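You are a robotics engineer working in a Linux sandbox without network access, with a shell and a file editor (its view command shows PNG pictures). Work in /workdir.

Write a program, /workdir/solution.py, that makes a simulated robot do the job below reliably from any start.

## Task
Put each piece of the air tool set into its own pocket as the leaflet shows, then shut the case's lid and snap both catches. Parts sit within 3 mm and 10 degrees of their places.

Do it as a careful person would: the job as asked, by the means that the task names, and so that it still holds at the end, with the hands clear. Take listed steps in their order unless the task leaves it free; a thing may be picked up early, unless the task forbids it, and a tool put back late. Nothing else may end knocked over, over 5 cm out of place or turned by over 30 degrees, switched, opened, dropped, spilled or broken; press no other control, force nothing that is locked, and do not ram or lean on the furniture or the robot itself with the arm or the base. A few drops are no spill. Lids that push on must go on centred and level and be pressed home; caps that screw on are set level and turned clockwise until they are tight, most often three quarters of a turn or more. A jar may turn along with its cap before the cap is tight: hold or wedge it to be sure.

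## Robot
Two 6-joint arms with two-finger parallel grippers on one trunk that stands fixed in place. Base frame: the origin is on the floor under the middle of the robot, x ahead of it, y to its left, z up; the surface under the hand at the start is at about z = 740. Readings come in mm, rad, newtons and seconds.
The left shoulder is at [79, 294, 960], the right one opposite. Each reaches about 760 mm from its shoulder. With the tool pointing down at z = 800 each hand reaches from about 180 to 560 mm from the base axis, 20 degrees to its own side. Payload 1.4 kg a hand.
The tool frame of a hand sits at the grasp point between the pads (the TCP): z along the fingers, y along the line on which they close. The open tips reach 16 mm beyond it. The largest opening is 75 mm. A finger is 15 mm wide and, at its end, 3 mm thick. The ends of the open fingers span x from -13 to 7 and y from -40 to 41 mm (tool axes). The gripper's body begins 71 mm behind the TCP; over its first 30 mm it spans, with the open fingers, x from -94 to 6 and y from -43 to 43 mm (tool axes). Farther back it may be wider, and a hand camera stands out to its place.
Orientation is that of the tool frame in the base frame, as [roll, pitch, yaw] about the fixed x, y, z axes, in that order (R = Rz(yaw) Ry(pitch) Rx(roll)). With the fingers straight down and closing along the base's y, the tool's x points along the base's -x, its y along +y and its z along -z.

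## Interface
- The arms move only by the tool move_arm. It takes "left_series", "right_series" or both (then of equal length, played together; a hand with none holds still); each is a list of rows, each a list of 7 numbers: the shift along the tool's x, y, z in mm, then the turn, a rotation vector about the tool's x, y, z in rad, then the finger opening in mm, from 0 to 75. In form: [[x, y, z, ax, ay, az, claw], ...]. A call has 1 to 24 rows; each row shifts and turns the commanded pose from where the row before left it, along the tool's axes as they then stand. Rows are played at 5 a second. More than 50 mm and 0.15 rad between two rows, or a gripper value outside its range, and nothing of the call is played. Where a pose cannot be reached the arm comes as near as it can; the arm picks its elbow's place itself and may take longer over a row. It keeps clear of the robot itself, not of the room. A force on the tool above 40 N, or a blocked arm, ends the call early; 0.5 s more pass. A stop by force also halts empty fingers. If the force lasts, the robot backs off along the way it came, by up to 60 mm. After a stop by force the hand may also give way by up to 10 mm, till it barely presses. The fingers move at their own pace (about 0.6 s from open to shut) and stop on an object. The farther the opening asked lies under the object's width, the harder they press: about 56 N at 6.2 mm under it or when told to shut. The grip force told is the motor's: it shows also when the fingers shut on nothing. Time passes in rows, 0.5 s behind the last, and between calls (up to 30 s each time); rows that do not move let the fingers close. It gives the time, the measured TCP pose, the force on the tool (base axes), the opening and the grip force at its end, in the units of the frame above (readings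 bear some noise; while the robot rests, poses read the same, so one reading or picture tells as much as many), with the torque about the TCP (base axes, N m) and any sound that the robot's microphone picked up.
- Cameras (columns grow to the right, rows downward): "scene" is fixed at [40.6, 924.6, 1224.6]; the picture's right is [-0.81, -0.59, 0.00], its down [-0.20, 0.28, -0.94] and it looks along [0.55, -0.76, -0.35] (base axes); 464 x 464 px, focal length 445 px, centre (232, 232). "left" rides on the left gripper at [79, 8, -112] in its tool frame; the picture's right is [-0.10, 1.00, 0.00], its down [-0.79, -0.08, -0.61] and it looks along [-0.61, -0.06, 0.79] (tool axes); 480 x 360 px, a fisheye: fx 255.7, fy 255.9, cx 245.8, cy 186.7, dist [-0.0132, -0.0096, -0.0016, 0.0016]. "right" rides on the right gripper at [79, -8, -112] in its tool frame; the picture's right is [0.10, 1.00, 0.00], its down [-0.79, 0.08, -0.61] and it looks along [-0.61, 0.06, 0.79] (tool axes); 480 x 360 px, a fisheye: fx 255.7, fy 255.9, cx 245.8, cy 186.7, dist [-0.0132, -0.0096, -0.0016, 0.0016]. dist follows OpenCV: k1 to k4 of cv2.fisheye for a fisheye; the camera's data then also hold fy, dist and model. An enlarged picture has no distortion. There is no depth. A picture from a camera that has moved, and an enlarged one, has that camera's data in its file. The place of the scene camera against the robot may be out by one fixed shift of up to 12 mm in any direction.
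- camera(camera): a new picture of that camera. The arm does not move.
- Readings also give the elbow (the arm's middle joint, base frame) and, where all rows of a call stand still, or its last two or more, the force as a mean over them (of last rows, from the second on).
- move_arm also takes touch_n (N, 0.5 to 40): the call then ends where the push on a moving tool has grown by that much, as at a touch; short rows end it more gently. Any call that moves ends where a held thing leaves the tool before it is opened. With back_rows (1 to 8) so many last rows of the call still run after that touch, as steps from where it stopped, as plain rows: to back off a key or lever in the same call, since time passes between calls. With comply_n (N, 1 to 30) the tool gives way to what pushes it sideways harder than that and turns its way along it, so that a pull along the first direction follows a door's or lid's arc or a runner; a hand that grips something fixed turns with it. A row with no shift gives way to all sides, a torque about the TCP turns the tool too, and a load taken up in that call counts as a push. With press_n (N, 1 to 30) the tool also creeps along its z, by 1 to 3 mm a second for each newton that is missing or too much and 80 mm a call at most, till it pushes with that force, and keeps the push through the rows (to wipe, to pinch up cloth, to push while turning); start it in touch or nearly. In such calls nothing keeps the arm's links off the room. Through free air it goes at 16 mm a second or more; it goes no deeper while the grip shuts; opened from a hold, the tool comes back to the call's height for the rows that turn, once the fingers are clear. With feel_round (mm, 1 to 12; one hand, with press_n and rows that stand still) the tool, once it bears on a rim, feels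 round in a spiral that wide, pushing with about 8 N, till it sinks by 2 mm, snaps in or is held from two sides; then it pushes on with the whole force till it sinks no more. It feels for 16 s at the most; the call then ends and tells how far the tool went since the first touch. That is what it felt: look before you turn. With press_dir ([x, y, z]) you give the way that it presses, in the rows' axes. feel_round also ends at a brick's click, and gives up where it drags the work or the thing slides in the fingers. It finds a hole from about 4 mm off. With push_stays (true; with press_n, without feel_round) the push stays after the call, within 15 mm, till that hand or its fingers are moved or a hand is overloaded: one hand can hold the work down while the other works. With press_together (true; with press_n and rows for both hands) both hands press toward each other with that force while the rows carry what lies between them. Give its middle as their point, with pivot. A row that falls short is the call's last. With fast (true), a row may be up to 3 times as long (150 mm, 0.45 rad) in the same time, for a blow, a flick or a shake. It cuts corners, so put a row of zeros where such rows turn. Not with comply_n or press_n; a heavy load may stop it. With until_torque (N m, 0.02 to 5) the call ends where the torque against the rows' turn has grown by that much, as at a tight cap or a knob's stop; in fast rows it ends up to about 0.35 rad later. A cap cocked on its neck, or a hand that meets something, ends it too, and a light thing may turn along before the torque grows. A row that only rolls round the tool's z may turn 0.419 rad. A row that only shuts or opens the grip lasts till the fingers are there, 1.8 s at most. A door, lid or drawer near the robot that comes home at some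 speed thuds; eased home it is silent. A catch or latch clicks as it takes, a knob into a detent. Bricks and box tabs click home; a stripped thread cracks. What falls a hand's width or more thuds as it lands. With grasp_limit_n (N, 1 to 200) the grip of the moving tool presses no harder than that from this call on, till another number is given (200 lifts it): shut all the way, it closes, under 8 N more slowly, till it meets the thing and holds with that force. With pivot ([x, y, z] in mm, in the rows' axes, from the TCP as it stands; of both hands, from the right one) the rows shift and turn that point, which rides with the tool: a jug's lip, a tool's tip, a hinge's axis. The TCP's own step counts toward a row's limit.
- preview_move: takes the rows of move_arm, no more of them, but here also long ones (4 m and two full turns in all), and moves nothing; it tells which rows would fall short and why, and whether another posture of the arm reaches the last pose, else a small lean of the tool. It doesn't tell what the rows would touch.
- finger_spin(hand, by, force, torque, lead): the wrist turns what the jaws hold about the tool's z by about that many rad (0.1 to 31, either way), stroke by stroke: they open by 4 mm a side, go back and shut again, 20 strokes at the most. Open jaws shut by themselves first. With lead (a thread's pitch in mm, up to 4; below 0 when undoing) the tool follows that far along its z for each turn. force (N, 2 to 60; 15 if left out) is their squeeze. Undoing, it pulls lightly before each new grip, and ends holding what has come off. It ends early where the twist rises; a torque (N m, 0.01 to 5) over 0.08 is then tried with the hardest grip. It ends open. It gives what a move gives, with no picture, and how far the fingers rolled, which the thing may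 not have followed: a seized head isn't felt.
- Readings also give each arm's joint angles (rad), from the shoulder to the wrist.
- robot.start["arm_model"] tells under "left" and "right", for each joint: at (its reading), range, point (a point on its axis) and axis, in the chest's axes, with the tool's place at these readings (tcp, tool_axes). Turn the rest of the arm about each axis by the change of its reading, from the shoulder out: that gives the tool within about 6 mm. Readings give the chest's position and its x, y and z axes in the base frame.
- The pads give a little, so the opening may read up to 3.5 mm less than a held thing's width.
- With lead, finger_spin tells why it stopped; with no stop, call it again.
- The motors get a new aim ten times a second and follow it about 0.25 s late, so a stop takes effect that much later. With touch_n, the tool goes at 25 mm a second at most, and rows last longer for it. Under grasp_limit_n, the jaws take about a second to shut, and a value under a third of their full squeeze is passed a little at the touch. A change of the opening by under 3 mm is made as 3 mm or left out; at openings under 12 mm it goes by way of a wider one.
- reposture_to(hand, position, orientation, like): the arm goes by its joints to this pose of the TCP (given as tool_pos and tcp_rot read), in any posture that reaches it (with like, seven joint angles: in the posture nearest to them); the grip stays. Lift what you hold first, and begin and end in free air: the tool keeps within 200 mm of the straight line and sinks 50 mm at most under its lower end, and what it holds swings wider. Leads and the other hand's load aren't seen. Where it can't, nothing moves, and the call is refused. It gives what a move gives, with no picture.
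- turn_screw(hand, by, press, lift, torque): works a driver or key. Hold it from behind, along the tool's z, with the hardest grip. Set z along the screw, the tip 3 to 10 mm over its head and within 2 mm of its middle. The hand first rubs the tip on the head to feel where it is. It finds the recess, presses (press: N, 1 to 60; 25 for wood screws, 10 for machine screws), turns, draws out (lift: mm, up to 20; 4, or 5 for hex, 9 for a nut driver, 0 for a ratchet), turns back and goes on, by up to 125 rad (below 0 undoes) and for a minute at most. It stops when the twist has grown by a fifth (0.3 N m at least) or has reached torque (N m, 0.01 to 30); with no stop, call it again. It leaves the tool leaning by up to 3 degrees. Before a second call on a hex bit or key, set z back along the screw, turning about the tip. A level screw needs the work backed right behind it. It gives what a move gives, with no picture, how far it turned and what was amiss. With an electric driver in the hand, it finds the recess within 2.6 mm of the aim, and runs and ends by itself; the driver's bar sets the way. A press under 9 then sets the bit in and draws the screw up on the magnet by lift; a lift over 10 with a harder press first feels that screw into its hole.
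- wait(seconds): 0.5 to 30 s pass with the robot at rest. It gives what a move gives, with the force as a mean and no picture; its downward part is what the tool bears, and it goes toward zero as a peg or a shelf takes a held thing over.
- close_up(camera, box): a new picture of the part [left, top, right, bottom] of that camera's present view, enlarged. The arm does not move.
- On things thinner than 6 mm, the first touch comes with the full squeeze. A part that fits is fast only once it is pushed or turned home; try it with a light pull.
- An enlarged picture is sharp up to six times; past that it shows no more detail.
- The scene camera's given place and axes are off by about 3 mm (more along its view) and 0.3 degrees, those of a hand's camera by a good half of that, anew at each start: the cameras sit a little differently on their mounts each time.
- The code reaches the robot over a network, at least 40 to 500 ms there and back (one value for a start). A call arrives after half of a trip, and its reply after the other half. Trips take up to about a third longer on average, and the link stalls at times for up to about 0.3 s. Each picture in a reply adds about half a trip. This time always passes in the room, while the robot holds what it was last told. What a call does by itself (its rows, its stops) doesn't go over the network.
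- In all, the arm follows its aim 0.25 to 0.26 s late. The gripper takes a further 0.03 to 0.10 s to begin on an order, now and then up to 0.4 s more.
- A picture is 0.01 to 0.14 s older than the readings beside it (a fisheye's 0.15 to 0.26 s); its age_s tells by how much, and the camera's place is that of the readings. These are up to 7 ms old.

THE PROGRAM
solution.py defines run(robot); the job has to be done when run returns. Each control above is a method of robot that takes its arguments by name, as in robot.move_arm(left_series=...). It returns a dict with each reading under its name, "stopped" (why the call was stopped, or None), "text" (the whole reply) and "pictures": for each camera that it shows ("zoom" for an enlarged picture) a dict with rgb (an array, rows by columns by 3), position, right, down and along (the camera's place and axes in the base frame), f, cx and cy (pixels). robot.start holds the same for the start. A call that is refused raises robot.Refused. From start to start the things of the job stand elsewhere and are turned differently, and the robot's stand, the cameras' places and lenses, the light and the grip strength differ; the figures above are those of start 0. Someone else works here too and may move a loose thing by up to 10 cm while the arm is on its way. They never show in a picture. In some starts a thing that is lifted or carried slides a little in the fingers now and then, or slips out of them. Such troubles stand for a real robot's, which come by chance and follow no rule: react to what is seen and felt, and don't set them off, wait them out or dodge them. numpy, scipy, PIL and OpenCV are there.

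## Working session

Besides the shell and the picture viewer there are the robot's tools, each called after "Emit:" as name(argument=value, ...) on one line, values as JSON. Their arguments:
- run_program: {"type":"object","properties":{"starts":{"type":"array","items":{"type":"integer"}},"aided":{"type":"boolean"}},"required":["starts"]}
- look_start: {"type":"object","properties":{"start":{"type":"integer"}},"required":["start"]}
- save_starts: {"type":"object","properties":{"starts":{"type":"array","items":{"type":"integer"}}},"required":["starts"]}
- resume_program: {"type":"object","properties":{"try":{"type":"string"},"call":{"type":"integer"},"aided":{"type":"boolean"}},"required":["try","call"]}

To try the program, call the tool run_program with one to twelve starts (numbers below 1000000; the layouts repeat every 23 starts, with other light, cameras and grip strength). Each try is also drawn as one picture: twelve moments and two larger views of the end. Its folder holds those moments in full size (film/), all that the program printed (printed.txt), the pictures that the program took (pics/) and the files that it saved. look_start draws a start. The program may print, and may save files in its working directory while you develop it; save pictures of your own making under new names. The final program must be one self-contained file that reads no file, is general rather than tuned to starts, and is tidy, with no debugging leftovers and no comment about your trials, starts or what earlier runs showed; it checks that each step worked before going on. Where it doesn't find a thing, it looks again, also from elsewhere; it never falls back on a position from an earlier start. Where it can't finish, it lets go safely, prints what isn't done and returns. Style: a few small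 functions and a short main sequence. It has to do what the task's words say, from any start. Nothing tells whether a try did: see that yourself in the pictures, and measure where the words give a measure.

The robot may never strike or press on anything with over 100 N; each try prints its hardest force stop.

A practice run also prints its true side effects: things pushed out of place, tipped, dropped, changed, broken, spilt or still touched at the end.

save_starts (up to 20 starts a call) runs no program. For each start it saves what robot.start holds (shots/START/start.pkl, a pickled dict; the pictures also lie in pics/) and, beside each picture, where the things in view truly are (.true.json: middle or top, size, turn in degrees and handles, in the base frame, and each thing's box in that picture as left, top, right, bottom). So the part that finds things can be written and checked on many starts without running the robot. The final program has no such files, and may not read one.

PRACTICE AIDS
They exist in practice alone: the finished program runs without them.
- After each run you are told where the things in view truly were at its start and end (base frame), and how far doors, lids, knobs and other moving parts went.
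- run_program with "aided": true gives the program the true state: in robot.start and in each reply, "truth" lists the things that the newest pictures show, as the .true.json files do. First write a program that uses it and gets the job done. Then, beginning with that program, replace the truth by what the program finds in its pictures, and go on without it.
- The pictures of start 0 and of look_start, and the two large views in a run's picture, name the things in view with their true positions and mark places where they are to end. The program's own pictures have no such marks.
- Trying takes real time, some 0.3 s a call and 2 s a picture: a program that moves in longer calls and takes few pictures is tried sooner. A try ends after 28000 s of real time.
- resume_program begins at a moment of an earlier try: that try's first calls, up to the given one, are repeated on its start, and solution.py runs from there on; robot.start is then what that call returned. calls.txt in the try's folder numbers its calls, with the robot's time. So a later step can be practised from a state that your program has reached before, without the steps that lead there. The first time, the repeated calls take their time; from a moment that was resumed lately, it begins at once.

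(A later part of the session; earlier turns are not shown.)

```bash
cd /workdir && cat src/e_plan.py && X="reply: None" W=190 ./n 061_start83 | tail -60
```

```text
# ---------------------------------------------------------------- the workplace, and ways through it

CHANCE = np.random.default_rng(0)
BODY = [((-200, -400, 0), (166, 400, 850)), ((-200, -400, 0), (30, 400, 1100)),
        ((-200, 225, 0), (125, 375, 1020)), ((-200, -375, 0), (125, -225, 1020))]


@dataclass
class Site:
    """What is known of the workplace."""
    arms: list
    case: np.ndarray = None
    home: np.ndarray = None     # where the case stood at first
    drawn: float = 0        # how far it has been drawn from there toward the robot
    steep: bool = False     # whether the hand on the lid points down, as it has to for sliding the case
    lid: float = LID_OPEN
    holder: Arm = None      # the arm that holds the lid
    tab_miss: np.ndarray = 0    # how far that arm has to aim off at the open lid's tab
    loose: list = field(default_factory=list)
    packed: list = field(default_factory=list)
    handled: list = field(default_factory=list)     # their last poses tell where to look for a missing one
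    standing: list = field(default_factory=list)    # spots where the table is known to bear
    stalls: int = 0         # how often a part was gone for since the last one was packed

    def whim(self):
        """A random cost, which grows while the work makes no headway so that other ways get tried."""
        return np.clip(self.stalls - 2, 0, 4) * CHANCE.uniform(-1, 1)

    def other(self, arm):
        return self.arms[arm is self.arms[0]]

    def free_arms(self):
        return [arm for arm in self.arms if arm is not self.holder]

    def nearest_arm(self, point):
        return min(self.free_arms(), key=lambda arm: norm(arm.base - point))

    def counts(self):
        """How many of each kind are still to lie about."""
        taken = [part.kind for part in self.packed + [arm.load for arm in self.arms] if part]
        return {kind: len(kind.seats) - taken.count(kind) for kind in KINDS}

    def missing(self, kind):
        return self.counts()[kind] - sum(part.kind is kind for part in self.loose)

    def free_seats(self, kind):
        taken = [part.seat for part in self.packed if part.kind is kind]
        return [seat for seat in kind.seats if all(distance(seat, other) > 9 for other in taken)]

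    def floor(self, point):
        """The height of the table or the foam below a point."""
        x, y, _ = apply(inv(self.case), point)
        return self.case[2, 3] if -90 < x < 100 and abs(y) < 146 else TABLE

    def on_case(self, part):
        return not part.stands and self.floor(part.middle) > TABLE

    def move_case(self, case):
        self.case = case
        for part in self.packed:
            part.pose = case @ part.seat

    def supposing(self, drawn, **changes):
        """A copy to plan with, in which the case is drawn that far."""
        case = self.case if drawn == self.drawn else self.home @ pose(X * -drawn)
        packed = [replace(part, pose=case @ part.seat) for part in self.packed]
        return replace(self, case=case, drawn=drawn, steep=self.steep or drawn > 0, packed=packed, **changes)

    def tab_pose(self, angle):
        """The tool pose that pinches the ends of the lid's tab, so that it can pivot between the pads."""
        shut = np.interp(self.case[0, 3], (400, 490), (-12, -50))       # steep near the robot's body
        shut = max(shut, -20) if self.steep else shut
        pitch = np.interp(angle, (0, 15, 70, LID_OPEN), (shut, shut - 8, -70, -78))
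        tab = apply(self.case @ lid_frame(angle), TAB) + self.tab_miss * angle / LID_OPEN
        return hand(tab, heading(self.case), pitch) @ pose((1, 0, -10.5))

    def boxes(self, arm, skip=()):
        """What an arm has to keep off, as (inverse pose, middle, half size). skip holds parts, 'table', 'idle arm'."""
        near = arm.inverse(hand((320, 100 * arm.sign, 790), 0, -35))
        body = arm.forward(near) @ inv(arm.reading(near))       # the robot guards it by its readings
        lid, other = self.case @ lid_frame(self.lid), self.other(arm)
        boxes = [*((body, *box) for box in BODY), (self.case, (-87, -142, -FOAM_HEIGHT), (96, 142, 0)),
                 (lid, LID.low, LID.high), (lid, (-199, -26, 11), (-177, 26, 19))]
        boxes += [(self.case @ catch, *box) for catch in CATCHES
                  for box in (((-33, -16, 0), (0, 16, 24)), ((-6, -21, -9), (6, 21, 6)))]
        if 'table' not in skip:
            boxes += [(pose(), (-999, -999, 0), (1999, 999, TABLE))]
        if 'idle arm' not in skip or other is self.holder:
            q = other.inverse(self.tab_pose(self.lid)) if other is self.holder else other.q
            elbow, wrist, tool = other.frames(q)
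            boxes += [(elbow, (-60, -50, -50), (290, 50, 105)), (wrist, (-50, -45, -115), (100, 45, 45)),
                      (tool, (-100, -55, -200), (105, 55, -60)), (tool, (-60, -50, -60), (8, 50, 16))]
        for part in self.loose + self.packed:
            if part not in skip:
                boxes += [(part.pose, *box) for box in part.kind.boxes]
        frames, lows, highs = map(np.array, zip(*boxes))
        return inv(frames), (lows + highs) / 2, (highs - lows) / 2


def gap_to(boxes, points, radii=0):
    """The least distance from balls to boxes; below zero where they overlap."""
    frames, middles, halves = boxes
    centre = (points.min(0) + points.max(0)) / 2
    rough = np.max(abs(frames[:, :3, :3] @ centre + frames[:, :3, 3] - middles) - halves, 1)
    least, reach = 99.0, np.max(norm(points - centre, axis=1) + radii)
    for i in np.argsort(rough):
        if rough[i] - reach < least:
            out = abs(apply(frames[i], points) - middles[i]) - halves[i]
            least = min(least, np.min(norm(np.maximum(out, 0), axis=1) + np.minimum(out.max(1), 0) - radii))
    return least


def clearance(arm, q, boxes, gap, load=None):
    """Room round the arm and its load (points in the tool frame), with more asked for the bulky links."""
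    elbow, wrist, tool = arm.frames(q)
    forearm = apply(elbow, [(x, 0, 60) for x in range(40, 250, 40)])
    upper_arm, all_but_body = np.linspace(arm.base, elbow[:3, 3], 6), [column[len(BODY):] for column in boxes]
    room = min(gap_to(boxes, apply(tool, np.vstack(both_fingers(FINGER_SKIN, gap)))), gap_to(boxes, forearm, 48),
               gap_to(all_but_body, upper_arm, np.array([55] * 5 + [68])),
               gap_to(boxes, apply(tool, PALM_SKIN), 3), gap_to(boxes, apply(wrist, WRIST_SKIN), 6))
    return room if load is None else min(room, gap_to(boxes, apply(tool, load)))


def stride(a, b):
    return norm((a - b) * LEVER)


def sidestep(arm, q, toward, chance):
    """Random joint angles near a posture, mostly above it and nearer to the shoulder and to another posture."""
    T, size = arm.forward(q), chance.uniform(15, 110)
    shift = size * (0.8 * Z + 0.3 * unit(arm.base - T[:3, 3]) + chance.normal(0, 0.45, 3))
    q = arm.inverse(pose(shift) @ T @ pose(turn=chance.normal(0, size / 1500, 3)))
    q[2] = max(q[2], STRETCHED)
    return np.clip(q + (toward - q) * chance.uniform() ** 4 / 2, JOINT_RANGE[:, 0] + 0.1, JOINT_RANGE[:, 1] - 0.1)


def route(site, arm, goal, margin):
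    """A free way to joint angles, or None. The room kept grows from what each end has up to the margin."""
    boxes, chance = site.boxes(arm), np.random.default_rng(0)
    load = apply(arm.grip, arm.load.kind.skin) if arm.load else None
    room = lambda q: clearance(arm, q, boxes, max(arm.gap, arm.opening), load)
    ends = [(q, room(q) - 1) for q in (arm.q, goal)]
    safe = lambda q: room(q) >= min(margin, *(spare + margin / 250 * stride(q, end) for end, spare in ends))
    free = lambda a, b: all(map(safe, chance.permutation(np.linspace(a, b, int(stride(a, b) / margin) + 3))))
    trees, way = ([[arm.q]], [[goal]]), [arm.q, goal]
    for count in range(0 if free(*way) else 500):
        tree, other = trees[count % 2], trees[1 - count % 2]
        branch = tree[int(len(tree) * chance.uniform() ** 0.7)]
        q = sidestep(arm, branch[-1], other[0][0], chance)
        if free(branch[-1], q):
            tree.append(branch + [q])
            nearest = sorted(other, key=lambda twig: stride(twig[-1], q) + chance.uniform(0, 200))[0]
            if free(q, nearest[-1]):
                way = (tree[-1] + nearest[::-1])[::-1 if count % 2 else 1]
                break
        way = None
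    for skip in (3, 2, 1, 1) if way else ():
        for i in range(len(way) - skip - 2, -1, -1):
            if i + skip + 1 < len(way) and free(way[i], way[i + skip + 1]):
                del way[i + 1:i + skip + 1]
    return way and way[1:]


def check(stopped):
    if stopped:
        raise Trouble(f'an arm was stopped: {stopped}')


def park_pose(arm):
    return hand((190, 500 * arm.sign, 1000), 50 * arm.sign, -12)


def park(site, arm):
    if arm is not site.holder and distance(arm.tool, park_pose(arm)) > 60:
        travel(site, arm, park_pose(arm), park_other=False)


def travel(site, arm, T, park_other=True):
    """Take the tool to a pose through free air, with the other arm out of the way."""
    if park_other:
        park(site, site.other(arm))
    for margin, pace in ((25, 35), (10, 15)):
        path = route(site, arm, arm.inverse(T), margin)
        if path:
            check(arm.follow(path, pace, still=1))
            arm.command = arm.command + 0.25 * (arm.q - path[-1])       # the command is never read, only inferred
            return
    raise Trouble(f'no free way for the {arm.side} arm')


def viewpoint(arm, point, yaw, pitch, range_):
    """A tool pose from which the camera sees a point at that range, clear of the fingers."""
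    T = hand((0, 0, 0), yaw, pitch)
    return pose(point - apply(T, arm.mount[:3, 3] + range_ * unit(np.array([-0.3, 0, 1])))) @ T


def can_stand(site, arm, T, margin):
    q = arm.inverse(T)
    return (arm.room(q) > 0.06 and arm.elbow(T) > STRETCHED
            and clearance(arm, q, site.boxes(arm, ['idle arm']), 75) > margin)


def face(site, arm, point, turn, pitch, range_):
    """Go to look at a point, as nearly as can be from that turn round it. Gives whether there is such a place."""
    turns = *np.linspace(turn, 0, 4), 25, -25, 50, -50
    for margin, turn, lean, more in itertools.product((30, 12), turns, (0, 8, 16, 30), (0, 60, 120)):
        T = viewpoint(arm, point, azimuth(arm, point) + turn * arm.sign, pitch - lean, range_ + more)
        if can_stand(site, arm, T, margin):
            travel(site, arm, T)
            return True
    return False


def azimuth(arm, point):
    return np.degrees(np.arctan2(point[1] - arm.base[1], point[0] - arm.base[0]))


# ---------------------------------------------------------------- finding the case and calibrating on it

def search_case(site):
    """Look for the case from where the hands are, then from other places."""
    for spot in (None, (450, 0), (450, 200), (450, -200)):
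        for arm in site.arms:
            if spot:
                arm.follow([arm.inverse(hand((300, spot[1] / 2 + 220 * arm.sign, 1040), -25 * arm.sign, -15))])
            view = arm.look()
            rough = spot_case(view, pose((480, 0, TABLE + FOAM_HEIGHT)), (220, 280), range(-24, 25, 4),
                              (0.88, 0.94, 1, 1.06, 1.12))
            case, met = fit_case(view, rough, (12, 8, 5, 3, 2, 1.5, 1))
            if met > 0.7:
                return levelled(case)
    raise Trouble('the case was not found')


def lid_angle(site, arm):
    """How far an open lid stands up, from where its red tab shows; its hinge can hold it short of the stop."""
    middle = apply(site.case, (100, 0, 150))
    if not face(site, arm, middle, -25, -45, 280):
        return LID_OPEN
    view = arm.look(middle, 130)
    red = ramp(np.log((view.rgb[..., 0] + 8) / (view.rgb[..., 1] + 8)), 0.3, 0.7)

    def redness(angle, ys):
        pixels = view.project(apply(site.case @ lid_frame(angle), block((-190, -185, -180), ys, [15])))
        return map_coordinates(red, pixels.T[::-1], order=1).mean()

    merit, angle = max((redness(a, range(-22, 23, 4)) - redness(a, (-55, -40, 40, 55)) / 2, a)
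                       for a in np.arange(LID_OPEN, 45, -0.5))
    return angle if merit > 0.55 and angle < 98 else LID_OPEN


def relocate_case(site, arm):
    """Look at the case from above and note where it now stands and how far its lid is open."""
    for turn, pitch, range_ in ((0, -10, 360), (30, -20, 420), (-20, 0, 320)):
        middle = site.case[:3, 3]
        for radius, reach in ((165, 15), (300, 130)) if face(site, arm, middle, turn, pitch, range_) else ():
            view = arm.look(middle, radius)
            rough = spot_case(view, site.case, (reach, reach), range(-reach // 12 * 3, reach // 4 + 3, 3), [1])
            view.screens += [(part.kind.shape, rough @ part.seat) for part in site.packed]
            case, met = fit_case(view, rough, (6, 4, 2, 1, 0.7))
            shut = met > 0.35 and foam_brightness(view, case) < 1.05
            if (shut or met > 0.65) and abs(case[2, 3] - middle[2]) < 7 and tilt(case) < 1.6:
                site.move_case(levelled(case))
                site.lid = 0 if shut else lid_angle(site, arm)
                return
    raise Trouble('the case was not found again')


def levelled(case):
    return pose((*case[:2, 3], TABLE + FOAM_HEIGHT)) @ turned(Z, heading(case))


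def sight_fingers(arm):
    """Note where the fingertips lie before the hand's camera, if they stand out well enough."""
    backs = Shape(*((BLACK, finger) for solid in FINGER for finger in both_fingers(solid, arm.gap + 1.5)))
    view = arm.look(apply(arm.tool, (20, 0, 45)), 65)
    seen, met = fit(View(view.picture, view.camera), backs, arm.tool, (3, 3, 3, 0.05, 0.05, 0.05), (5, *SPANS))
    if met > 0.85:
        arm.pinch = apply(inv(view.camera) @ seen, PINCH)


def solve_errors(site, sightings):
    """Fit both arms' errors and the case's place to sightings: (arm, its bent angles, its camera in the case).

    Gives the sightings that agree with the fit.
    """
    spread = np.tile(np.r_[np.radians([1, 1, 1, 3, 3, 3]), 1.2, 1.2, 3, np.radians([0.25] * 3), 15, 15, 5], 2)
    first = site.case

    def misses(x):
        site.arms[0].errors, site.arms[1].errors = (x[:30] * spread).reshape(2, 15)
        site.case = first @ pose((x[30], x[31], 0), Z * x[32] / 100)
        rows = []
        for arm, bent, camera in sightings:
            tool = arm.forward(q := bent + arm.errors[:6])
            rows += [twist(inv(tool) @ site.case @ camera @ inv(arm.mount)) * (2, 2, 2, 450, 450, 450),
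                     (tool - arm.reading(q))[:3, 3] / 25]       # the fingertips lie near where they are read
        rows += [4 * (apply(arm.mount, arm.pinch) - PINCH) for arm in site.arms if arm.pinch is not None]
        return np.concatenate([*rows, x[:30], x[30:] / 30])

    start = np.r_[np.ravel([arm.errors for arm in site.arms]) / spread, 0, 0, 0]
    left = misses(least_squares(misses, start, loss='soft_l1', f_scale=2, max_nfev=15).x)
    return [sighting for i, sighting in enumerate(sightings) if norm(left[9 * i:9 * i + 6]) < 15]


def calibrate(site):
    """Find the case, and learn from views of it in many postures where the hands and cameras truly are."""
    site.case, sightings = search_case(site), []
    for arm in site.arms:
        seen = len(sightings)
        for turn, pitch, range_, aside in ((0, -10, 360, 0), (50, -15, 300, 40), (75, 5, 260, -40), (15, -40, 330, -70),
                                           (0, 10, 230, 80), (-45, 0, 250, -50), (-70, -15, 300, 60),
                                           (-20, -35, 250, 0), (25, -15, 210, -60), (0, -25, 440, 0)):
            middle = apply(site.case, (-20, aside * arm.sign, 0))
            stands = (viewpoint(arm, middle, azimuth(arm, middle) + turn * arm.sign * share, pitch - lean, range_)
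                      for share in (1, 0.7, 0.4) for lean in (0, 15, 30))
            T = next((T for T in stands if can_stand(site, arm, T, 45)), None)
            if T is None:
                continue
            travel(site, arm, T)
            if arm.pinch is None:
                sight_fingers(arm)
            view = arm.look(site.case[:3, 3], 165)
            rough = spot_case(view, site.case, (50, 50), (-6, -3, 0, 3, 6), (0.94, 1, 1.06))
            case, met = fit_case(view, rough, (8, 5, 3, 2, 1, 0.7))
            if met > 0.7:
                sightings.append((arm, arm.bent, inv(case) @ view.camera))
                solve_errors(site, sightings)
        if len(sightings) - seen < 4:
            raise Trouble(f'the {arm.side} hand could not be calibrated')
    solve_errors(site, solve_errors(site, sightings))
    site.home = site.case

[261] again pic 114 steel nipple (array([ 5.7, -0.2, 0. ]), 1)
[263] again pic 115 steel nipple (array([ 5.8, -0.2, 0. ]), -3)
[265] again pic 116 steel nipple (array([5.6, 1.1, 0. ]), 2)
[267] again pic 117 steel nipple (array([5.8, 0. , 0. ]), 1)
[269] again pic 118 steel nipple (array([6.9, 0.5, 0. ]), 0)
[269] >> Setback: the steel nipple cannot be brought to its pocket.
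[274] RELOCATE pic 120 right met 0.95 [459.1 49.7] 0.44 lid 108.00 [108.0]
[276] again pic 121 steel nipple (array([ 5.6, -0.2, 0. ]), 1)
[278] again pic 122 steel nipple (array([5.4, 0.3, 0. ]), -3)
[280] again pic 123 steel nipple (array([7.2, 0.2, 0. ]), -1)
[282] again pic 124 steel nipple (array([5.6, 1.1, 0. ]), 1)
[284] again pic 125 steel nipple (array([6.7, 0.2, 0. ]), 1)
[286] again pic 126 steel nipple (array([10.4, 0.2, 0. ]), -2)
[288] again pic 127 steel nipple (array([6.8, 1. , 0. ]), 2)
[290] again pic 128 steel nipple (array([ 6.3, -0.6, 0. ]), -2)
[290] >> Setback: the steel nipple cannot be brought to its pocket.
[295] RELOCATE pic 130 right met 0.99 [456.6 47.5] 0.39 lid 108.00 [108.0]
[297] again pic 131 steel nipple (array([4.6, 1.1, 0. ]), 2)
[299] again pic 132 steel nipple (array([ 7.4, -0.2, 0. ]), -2)
[301] again pic 133 steel nipple (array([5.5, 1. , 0. ]), 1)
[303] again pic 134 steel nipple (array([6.5, 0.4, 0. ]), 1)
[305] again pic 135 steel nipple (array([ 9.4, -0.2, 0. ]), -2)
[307] again pic 136 steel nipple (array([6.4, 1.3, 0. ]), 1)
[309] again pic 137 steel nipple (array([7. , 0.6, 0. ]), 1)
[311] again pic 138 steel nipple (array([ 6.3, -0.9, 0. ]), -2)
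[313] again pic 139 steel nipple (array([6.1, 1.3, 0. ]), 1)
[313] >> Setback: the steel nipple cannot be brought to its pocket.
[318] RELOCATE pic 141 right met 0.99 [457.2 47.2] 0.38 lid 108.00 [108.0]
[320] again pic 142 steel nipple (array([ 5.3, -0.2, 0. ]), -1)
[322] again pic 143 steel nipple (array([6. , 1.3, 0. ]), -1)
[324] again pic 144 steel nipple (array([7.6, 0. , 0. ]), 1)
[326] again pic 145 steel nipple (array([9.9, 0.2, 0. ]), 0)
[328] again pic 146 steel nipple (array([6.6, 0.3, 0. ]), 1)
[330] again pic 147 steel nipple (array([6.6, 0.7, 0. ]), 1)
[332] again pic 148 steel nipple (array([ 5.4, -0.3, 0. ]), -2)
[334] again pic 149 steel nipple (array([6.7, 0.2, 0. ]), 0)
[334] >> Setback: the steel nipple cannot be brought to its pocket.
[339] RELOCATE pic 151 right met 0.99 [456.9 47.4] 0.37 lid 108.00 [108.0]
[341] again pic 152 steel nipple (array([6.1, 0.9, 0. ]), 1)
[343] again pic 153 steel nipple (array([ 5.3, -0.2, 0. ]), -2)
[345] again pic 154 steel nipple (array([7.8, 0.9, 0. ]), -1)
[347] again pic 155 steel nipple (array([9.7, 1.1, 0. ]), 1)
[349] again pic 156 steel nipple (array([ 6.5, -0.2, 0. ]), 1)
[351] again pic 157 steel nipple (array([ 6.8, -0. , 0. ]), -2)
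[353] again pic 158 steel nipple (array([4.8, 0.9, 0. ]), 2)
[355] again pic 159 steel nipple (array([6.2, 0.2, 0. ]), 1)
[357] again pic 160 steel nipple (array([7.1, 0.3, 0. ]), -2)
[357] >> Setback: the steel nipple cannot be brought to its pocket.
[362] RELOCATE pic 162 right met 0.99 [456.4 47.2] 0.37 lid 108.00 [108.0]
[364] again pic 163 steel nipple (array([5.2, 0.2, 0. ]), 2)
[366] again pic 164 steel nipple (array([ 5.9, -0.1, 0. ]), -2)
[368] again pic 165 steel nipple (array([6.3, 1.5, 0. ]), 2)
[370] again pic 166 steel nipple (array([ 6. , -0.1, 0. ]), 1)
[372] again pic 167 steel nipple (array([6.2, 0.1, 0. ]), -2)
[374] again pic 168 steel nipple (array([7.5, 0.3, 0. ]), -2)
[376] again pic 169 steel nipple (array([9.5, 1.2, 0. ]), 2)
[378] again pic 170 steel nipple (array([6.4, 0.1, 0. ]), 1)
[378] >> Setback: the steel nipple cannot be brought to its pocket.
[380] >> Not done: pack the steel nipple, pack the tape roll, pack the dial gauge, pack the hex reducer, pack the quick coupler, check the pockets, shut the lid, snap the left catch, snap th
[380] real 2137.03 cpu 827.17 calls 380 pics 170
```

```bash
cd /workdir && cat src/g_grasp.py src/d_arm.py
```

```text
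# ---------------------------------------------------------------- planning a grasp

PITCH_COSTS = {0: 0, -15: 0.3, -28: 1, 15: 1.2, -37: 2, -44: 3, 25: 3, -50: 4, 32: 5,
               **{pitch: -0.5 * pitch - 21.5 for pitch in np.arange(-53, -67, -1.5)}}
EASY = 9                            # the highest cost of a transfer that is fine enough for a pocket

# Where a part can be taken, the best first: into its pocket, or onto the table with a lean. A fussy way ends only
# where the next step is easy.
POCKET = 'pocket'
WAYS = [POCKET, *itertools.product((0, 90, 180), (True, False))]


def lowest_tip(T, gap):
    return np.min(FINGER[0] @ (T[2, :3] * (1, 0, 1)) - (FINGER[0][:, 1] + gap / 2) * abs(T[2, 1])) + T[2, 3]


@dataclass(eq=False)
class Grasp:
    arm: Arm
    kind: Kind
    hold: np.ndarray    # the tool's pose in the part's frame
    width: float
    opening: float
    margin: float = 0.5     # the room that the hand keeps when it puts the part down

    def lift(self, place):
        """How far the hand has to rise from the part at a place for the fingertips to be well clear of it."""
        return apply(place, self.kind.shape.points)[:, 2].max() - lowest_tip(place @ self.hold, 0) + 22

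    def above(self, place):
        return raised(place @ self.hold, self.lift(place))


def strain(arm, T):
    """How awkward it is for an arm to go down to a pose; infinite where it cannot."""
    belly = np.min(BULK @ T[2, :3]) + T[2, 3] - TABLE
    if belly < 0.5 or arm.room(q := arm.inverse(T)) < 0.03:
        return np.inf
    room, elbow = min(arm.room(q), arm.room(arm.inverse(raised(T, 58)))), arm.elbow(T)
    posture = 4 * max(0.9 - elbow, 0) + 30 * max(STRETCHED - elbow, 0) + 0.3 * (abs(q[5]) + abs(q[4] - np.pi / 2))
    return 0.15 / room + posture + max(9 - belly, 0) if room > 0.03 else np.inf


def grasps(site, part):
    """The (cost, grasp) within reach for a part where it lies, the easiest first."""
    options, floor = [], max(apply(part.pose, part.kind.shape.points)[:, 2].min(), site.floor(part.middle) - 1.5)
    for frame, width, opening, cost in part.kind.grips:
        contact = part.pose @ frame @ pose(Z * 5)
        roll = np.degrees(np.arcsin(np.clip(contact[2, 0], -1, 1)))
        for side, (pitch, extra) in itertools.product((1, -1) if abs(roll) < 35 else (), PITCH_COSTS.items()):
            T = hand(contact[:3, 3], heading(contact) + 90 * side, pitch, -roll * side) @ pose(-PINCH)
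            T = raised(T, contact[2, 3] - 5 - lowest_tip(T, 0))
            short = max(floor + 3 - lowest_tip(T, opening), 0)
            T = raised(T, short)
            options += [(cost + extra + abs(roll) / 10 + short + strain(arm, T) + site.whim(),
                         Grasp(arm, part.kind, inv(part.pose) @ T, width, opening))
                        for arm in site.free_arms() if short < 4.5]
    return sorted((option for option in options if option[0] < np.inf), key=merit_of)


def can_lower(site, part, grasp, place, margin):
    """Whether the hand is clear of everything on its way down to the part at a place."""
    arm, T, boxes = grasp.arm, place @ grasp.hold, site.boxes(grasp.arm, [part, 'idle arm', 'table'])
    return all(clearance(arm, arm.inverse(raised(T, up)), boxes, grasp.opening) > need
               for up, need in ((0, margin), (12, margin + 2), (grasp.lift(place), margin + 6)))


def can_take(site, part, grasp, give=0):
    fingers = apply(grasp.hold, np.vstack(both_fingers(FINGER_SKIN, grasp.opening)))
    margin = (2 if part.stands else 0.5) - give
    return part.kind.shape.apart(fingers) > 2 and can_lower(site, part, grasp, part.pose, margin)


def best_place(site, part, grasp, places, limit, suits=lambda place: True):
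    """The easiest (cost, place) under the limit at which a grasp can put a part down, or None."""
    options = [(extra + 1.5 * strain(grasp.arm, place @ grasp.hold), place) for extra, place in places]
    options = sorted((option for option in options if option[0] < limit), key=merit_of)
    return next((o for o in options if can_lower(site, part, grasp, o[1], grasp.margin) and suits(o[1])), None)


def pocket_places(site, grasp):
    """The (cost, pose) of a part as deep in a free pocket of its kind as the fingers can take it."""
    kind, tips = grasp.kind, lowest_tip(grasp.hold, grasp.opening)
    seat = raised(site.case @ site.free_seats(kind)[0], max(kind.depth + 0.8 - tips, 0))
    grazing = max(180 - tilt(grasp.hold) - 38, 0) / 5       # a low camera sees the foam's pattern badly
    return [(grazing, seat @ turned(Z, yaw)) for yaw in np.arange(0, 360, kind.period or 20) if tips > 3.8]


def table_spots(site, part, arm, boxes):
    """The (cost, frame) of free spots of the table near an arm, in all headings."""
    bearing = np.vstack([apply(site.case, TRAY.points)[:, :2], *site.standing])
    low, high = bearing.min(0) + max(part.kind.radius - 35, 0), bearing.max(0)
    grid = block(np.arange(max(low[0], 280), min(high[0], 570), 45), np.arange(30, 520, 55) * arm.sign, [TABLE])
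    crowding = lambda spot: 6 * np.exp(-gap_to(boxes, spot[None] + Z * 10, part.kind.radius) / 30)
    spots = [(norm(spot - part.middle) / 200 + crowding(spot) + site.whim() / 2, spot)
             for spot in grid if low[1] < spot[1] < high[1]]
    return [(cost, pose(spot) @ turned(Z, yaw))
            for cost, spot in sorted(spots, key=merit_of)[:6] for yaw in range(0, 360, 30)]


def table_chooser(site, part, lean, fussy):
    later = site.supposing(0, lid=LID_OPEN, holder=None, loose=[other for other in site.loose if other is not part])
    states = site, later, later.supposing(FULL_DRAW)
    each = (state.boxes(site.free_arms()[0], [part, 'idle arm', 'table']) for state in states)
    kind, boxes, known = part.kind, [np.concatenate(column) for column in zip(*each)], {}
    spots = {arm: table_spots(later, part, arm, boxes) for arm in site.free_arms()}
    slants = not lean and (part.lean or not fussy) and kind.shape.high[2] < 25      # a flat part settles by itself
    angles = (0, 15, -15, 30, -30) if slants else (90, -90) if lean == 90 else (lean,)

    def suits(place):
        moved = laid_down(kind, place, 45)
        key = (*moved.middle.round(), *moved.pose[:2, 2].round(1), round(heading(moved.pose)) % (kind.period or 1))
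        if key not in known:
            known[key] = gap_to(boxes, apply(place, kind.skin)) > 12 and (
                not fussy or best_grasp(later, moved, (lean - 90, False) if lean else POCKET, EASY - 2))
        return known[key]

    def choose(grasp, limit):
        across = heading(grasp.hold @ turned(Z, 90)) if lean or part.lean or slants else 0
        stances = [(abs(abs(angle) - lean) / 7, kind.resting(turned(X, angle) @ turned(Z, -across)))
                   for angle in angles]
        places = [(cost + extra, spot @ stance) for cost, spot in spots[grasp.arm] for extra, stance in stances]
        return best_place(site, part, grasp, places, limit, suits)

    return choose


def chooser(site, part, way):
    """A function that gives, for a grasp and a limit, the best (cost, place) at the end of a way, or None."""
    if way == POCKET:
        return lambda grasp, limit: best_place(site, part, grasp, pocket_places(site, grasp), limit)
    return table_chooser(site, part, *way)


def best_grasp(site, part, way, easy=EASY):
    """The easiest grasp that takes a part along a way, or None."""
    lean, limit = (0, easy) if way == POCKET else (way[0], np.inf)
    if not 0 <= part.lean - lean <= (0 if way == POCKET else 90):
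        return None
    best, choose = None, chooser(site, part, way)
    for cost, grasp in grasps(site, part):
        option = cost + 0.5 < limit and can_take(site, part, grasp) and choose(grasp, limit - cost)
        if option:
            best, limit = grasp, cost + option[0] - 0.5
    return best

# ---------------------------------------------------------------- arms

JOINT_RANGE = np.array([(-2.5, 2.9), (-1.45, 1.97), (0.42, 2.95), (-1.45, 1.45), (0.15, 3.0), (-1.98, 1.98)])
SAG = np.radians([0, 0.7, 0.5, 6, -4, 0])                       # bend of each joint per unit of gravity_load
BACKLASH = np.radians([0.155, 0.05, 0.02, 0.03, 0.05, 0.05])    # half the play between a motor and its link
DRAG = np.radians([0.31, 0.6, 0.45, 0.32, 0.26, 0.3])           # how far a moving link trails its command
LEVER = np.array([450, 450, 350, 240, 170, 70])                 # mm that a joint moves the load per radian
STRETCHED = 0.72                                                # with less bend the elbow is slow and erratic
WRIST = np.array([-44, 0, -166.3])                              # where the last two axes meet, in the tool frame


def gravity_load(q):
    forearm = q[1] + q[2] - np.pi / 2
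    wrist = 0.153 * math.cos(forearm + q[3])
    elbow = wrist + 0.456 * math.cos(forearm) + 0.112 * math.sin(forearm)
    return np.array([0, elbow + 0.828 * math.sin(q[1]), elbow, wrist, -0.078 * math.cos(q[4]), 0])


def camera_pose(picture):
    axes = np.c_[picture['right'], picture['down'], picture['along']]
    return pose(picture['position'], Rotation.from_matrix(axes).as_rotvec())


class Arm:
    """One arm with its gripper and camera. Joint angles q are true ones; only the motors' are read and commanded."""

    def __init__(self, robot, side):
        self.robot, self.side, self.sign = robot, side, 1 if side == 'left' else -1
        self.shoulder = np.array([60, 300 * self.sign, 960.0])
        self.lens = robot.start['pictures'][side]
        self.last_read = self.read_pose(robot.start)
        self.given_mount = inv(self.last_read) @ camera_pose(self.lens)
        self.errors = np.zeros(15)      # of the joints' zeros, of the camera's mount and of the readings' origin
        self.pinch = None               # where the camera sees the fingertips, in its own frame
        self.motors = self.inverse(self.last_read)
        self.command = self.motors.copy()
        self.play = np.zeros(6)
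        self.gap, self.opening = robot.start[side + '_finger_gap'], 75.0
        self.load = None                # the part in the jaws
        self.grip = None                # its pose in the tool frame
        self.grasp = None               # how it was taken
        self.sinks = 1.0                # how much too deep the fingers tend to go down on a part
        self.clicked = False            # whether the last move made a catch click

    def call(self, control, **arguments):
        try:
            return getattr(self.robot, control)(**arguments)
        except self.robot.Refused as refusal:
            raise Trouble(f'the robot refused a call: {refusal}') from refusal

    def read_pose(self, reply):
        return pose(reply[self.side + '_tool_pos'],
                    Rotation.from_euler('xyz', reply[self.side + '_tcp_rot']).as_rotvec())

    def note(self, reply):
        self.last_read, self.gap = self.read_pose(reply), reply[self.side + '_finger_gap']
        before, self.motors = self.motors, self.inverse(pose(self.shift) @ self.last_read)
        self.play = np.clip(self.play - (self.motors - before), -BACKLASH, BACKLASH)

    def frames(self, q):
        """Frames of the elbow, the wrist and the tool."""
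        shoulder = pose(self.base, Z * -self.sign * q[0]) @ pose(X * 20, Y * q[1])
        elbow = shoulder @ pose(Z * 264, Y * (q[2] - np.pi / 2))
        wrist = elbow @ pose((245, 0, 60), Y * (q[3] - np.pi / 2))
        flange = wrist @ pose(Z * -74, X * self.sign * (q[4] - np.pi / 2)) @ pose(turn=Z * self.sign * q[5])
        return elbow, wrist, flange @ turned(Y, 180) @ pose(-WRIST)

    def forward(self, q):
        return self.frames(q)[2]

    def inverse(self, T):
        """The joint angles of a tool pose, whatever their ranges; the arm is stretched where it falls short."""
        x, y, z = (apply(T, WRIST) - self.base).tolist()
        azimuth = math.atan2(y, x)
        R = (pose(turn=(0, 0, -azimuth)) @ T).tolist()
        pitch, roll, spin = math.atan2(-R[0][2], -R[2][2]), math.asin(R[1][2]), math.atan2(-R[1][0], R[1][1])
        out, up = math.hypot(x, y) - 20 + 74 * math.sin(pitch), z + 74 * math.cos(pitch)
        upper, lower = 264, math.hypot(245, 60)
        bend = math.acos(min(max((out ** 2 + up ** 2 - upper ** 2 - lower ** 2) / (2 * upper * lower), -1), 1))
        shoulder = math.atan2(out, up) - math.atan2(lower * math.sin(bend), upper + lower * math.cos(bend))
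        elbow = bend + math.atan2(60, 245)
        return np.array([-self.sign * azimuth, shoulder, elbow, pitch + math.pi - shoulder - elbow,
                         math.pi / 2 + self.sign * roll, self.sign * spin])

    def motors_for(self, q):
        return q - self.errors[:6] - SAG * gravity_load(q)

    def reading(self, q):
        """The tool pose that is read at joint angles."""
        return pose(-self.shift) @ self.forward(self.motors_for(q))

    def elbow(self, T):
        """The elbow's angle at a tool pose, with or without the shift of the readings, whichever is straighter."""
        return min(self.inverse(T)[2], self.inverse(pose(self.shift) @ T)[2])

    def room(self, q):
        """The least angle that any joint has left before its stop or the arm's full stretch."""
        motors = self.motors_for(q)
        return min(*(motors - JOINT_RANGE[:, 0]), *(JOINT_RANGE[:, 1] - motors), q[2] - JOINT_RANGE[2, 0])

    @property
    def shift(self):
        return self.errors[12:]

    @property
    def base(self):
        return self.shoulder + self.shift

    @property
    def bent(self):
        """The joint angles but for the errors of their zeros."""
        return self.motors + self.play + SAG * gravity_load(self.motors + self.errors[:6])

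    @property
    def q(self):
        return self.bent + self.errors[:6]

    @property
    def tool(self):
        return self.forward(self.q)

    @property
    def mount(self):
        return self.given_mount @ pose(self.errors[6:9], self.errors[9:12])

    def give_up_aim(self, reply):
        """After a row fell short, let the command be the measured pose, as it is after other stops. Gives why."""
        with contextlib.suppress(Trouble):
            self.call('reposture_to', hand=self.side, position=reply[self.side + '_tool_pos'],
                      orientation=reply[self.side + '_tcp_rot'], like=reply[self.side + '_joint angles'])
        return 'a pose is out of reach'

    def run(self, commands, still=0, **options):
        """Play commanded motor angles, one a row. Gives why the move stopped early, or None."""
        rows = []
        for a, b in itertools.pairwise(map(self.forward, (self.command, *commands))):
            count = int(max(norm(twist(inv(a) @ b).reshape(2, 3), axis=1) / (48, 0.14))) + 1
            rows += [twist(inv(blend(a, b, i / count)) @ blend(a, b, (i + 1) / count)) for i in range(count)]
        rows += [np.zeros(6)] * (still + 5 if still and commands and commands[-1][2] < STRETCHED else still)
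        self.clicked = False
        for first in range(0, len(rows), 24):
            series = [[*map(float, row), float(self.opening)] for row in rows[first:first + 24]]
            reply = self.call('move_arm', **{self.side + '_series': series}, **options)
            stopped = reply['stopped'] or ('out of reach' in reply['text'] and self.give_up_aim(reply))
            self.clicked |= 'click' in str(reply.get('heard'))
            if stopped:
                break
        self.note(reply)
        self.command = self.motors.copy() if stopped else [self.command, *commands][-1]
        if self.load and (self.gap < max(self.grasp.width - 7, 3) or 'left the tool' in str(stopped)):
            part, self.load = self.load, None
            part.pose = self.tool @ self.grip
            raise Trouble(f'the {part.kind.name} slipped out of the jaws')
        return stopped

    def follow(self, path, pace=35, **options):
        """Go through joint angles with a gentle start and end, in rows of at most pace mm that lead the friction."""
        path = [self.q, *path]
        fine = np.vstack([np.linspace(a, b, 8, endpoint=False) for a, b in zip(path, path[1:])] + path[-1:])
        steps = np.array([twist(inv(a) @ b) for a, b in itertools.pairwise(map(self.forward, fine))])
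        run = np.r_[0, np.cumsum(np.maximum(norm(steps[:, :3], axis=1), norm(steps[:, 3:], axis=1) * 320) / pace)]
        rows = np.arange(int(run[-1]) + 3)
        marks = np.cumsum(np.minimum(np.minimum(rows, rows[::-1]) + 1, 3))
        commands, last, lead = [], path[0], self.command - self.motors_for(path[0])
        for q in np.array([np.interp(marks * run[-1] / marks[-1], run, joint) for joint in fine.T]).T:
            last, lead = q, np.clip(lead + 3 * (q - last), -DRAG, DRAG)
            commands.append(self.motors_for(q) + lead)
        return self.run(commands, **options)

    def line(self, T, pace=15, **options):
        """Move the tool straight to a pose."""
        n = int(distance(self.tool, T) / 15) + 1
        return self.follow([self.inverse(blend(self.tool, T, (i + 1) / n)) for i in range(n)], pace, **options)

    def lower(self, T, **options):
        """Come down slowly onto a pose; where the readings then show a miss, rise and aim off by it.

        The options hold for the first descent only, since friction in turning round feels like a touch.
        """
        aim, tolerance = T, 2 if self.elbow(T) > STRETCHED - 0.1 else 5
        for _ in range(3):
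            stopped = self.follow([self.inverse(raised(aim, 10)), self.inverse(aim)], 2.2, still=1, **options)
            if stopped or distance(self.tool, T) < tolerance:
                break
            aim, options = pose(0.8 * (T - self.tool)[:3, 3]) @ aim, {}
        return stopped

    def nudge(self, shift, turn=(0, 0, 0)):
        """Shift the command rather than the aim, so that small steps add up until the friction gives."""
        return self.run([self.command + self.inverse(pose(shift) @ self.tool @ pose(turn=turn)) - self.q], still=2)

    def jaws(self, opening, **options):
        self.opening = float(np.clip(opening, 0, 75))
        return self.run([], still=3, **options)

    def screens(self):
        """The gripper and its load, as things that block the camera's view."""
        solids = PALM[:1] + [finger for solid in FINGER for finger in both_fingers(solid, self.gap)]
        screens = [(Shape(*((BLACK, solid) for solid in solids)), self.tool)]
        return screens + ([(self.load.kind.shape, self.tool @ self.grip)] if self.load else [])

    def box(self, point, radius):
        """The square of the camera's picture that holds a ball."""
        whole = View(self.lens, self.tool @ self.mount)
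        half = np.clip(self.lens['f'] * np.arctan2(radius, norm(point - whole.eye)), 30, 150)
        middle = np.clip(whole.project(point), half, whole.size - half)
        return [int(v) for v in np.r_[middle - half, middle + half]]

    def look(self, point=None, radius=0):
        """A picture taken with the arm at rest: of the whole view, or enlarged round a point."""
        for _ in range(4):
            if radius:
                picture = self.call('close_up', camera=self.side, box=self.box(point, radius))['pictures']['zoom']
            else:
                picture = self.call('camera', camera=self.side)['pictures'][self.side]
            if distance(camera_pose(picture), self.last_read @ self.given_mount) < 1.8:
                break
            self.note(self.call('wait', seconds=1))
        return View(picture, self.tool @ self.mount, self.screens())
```

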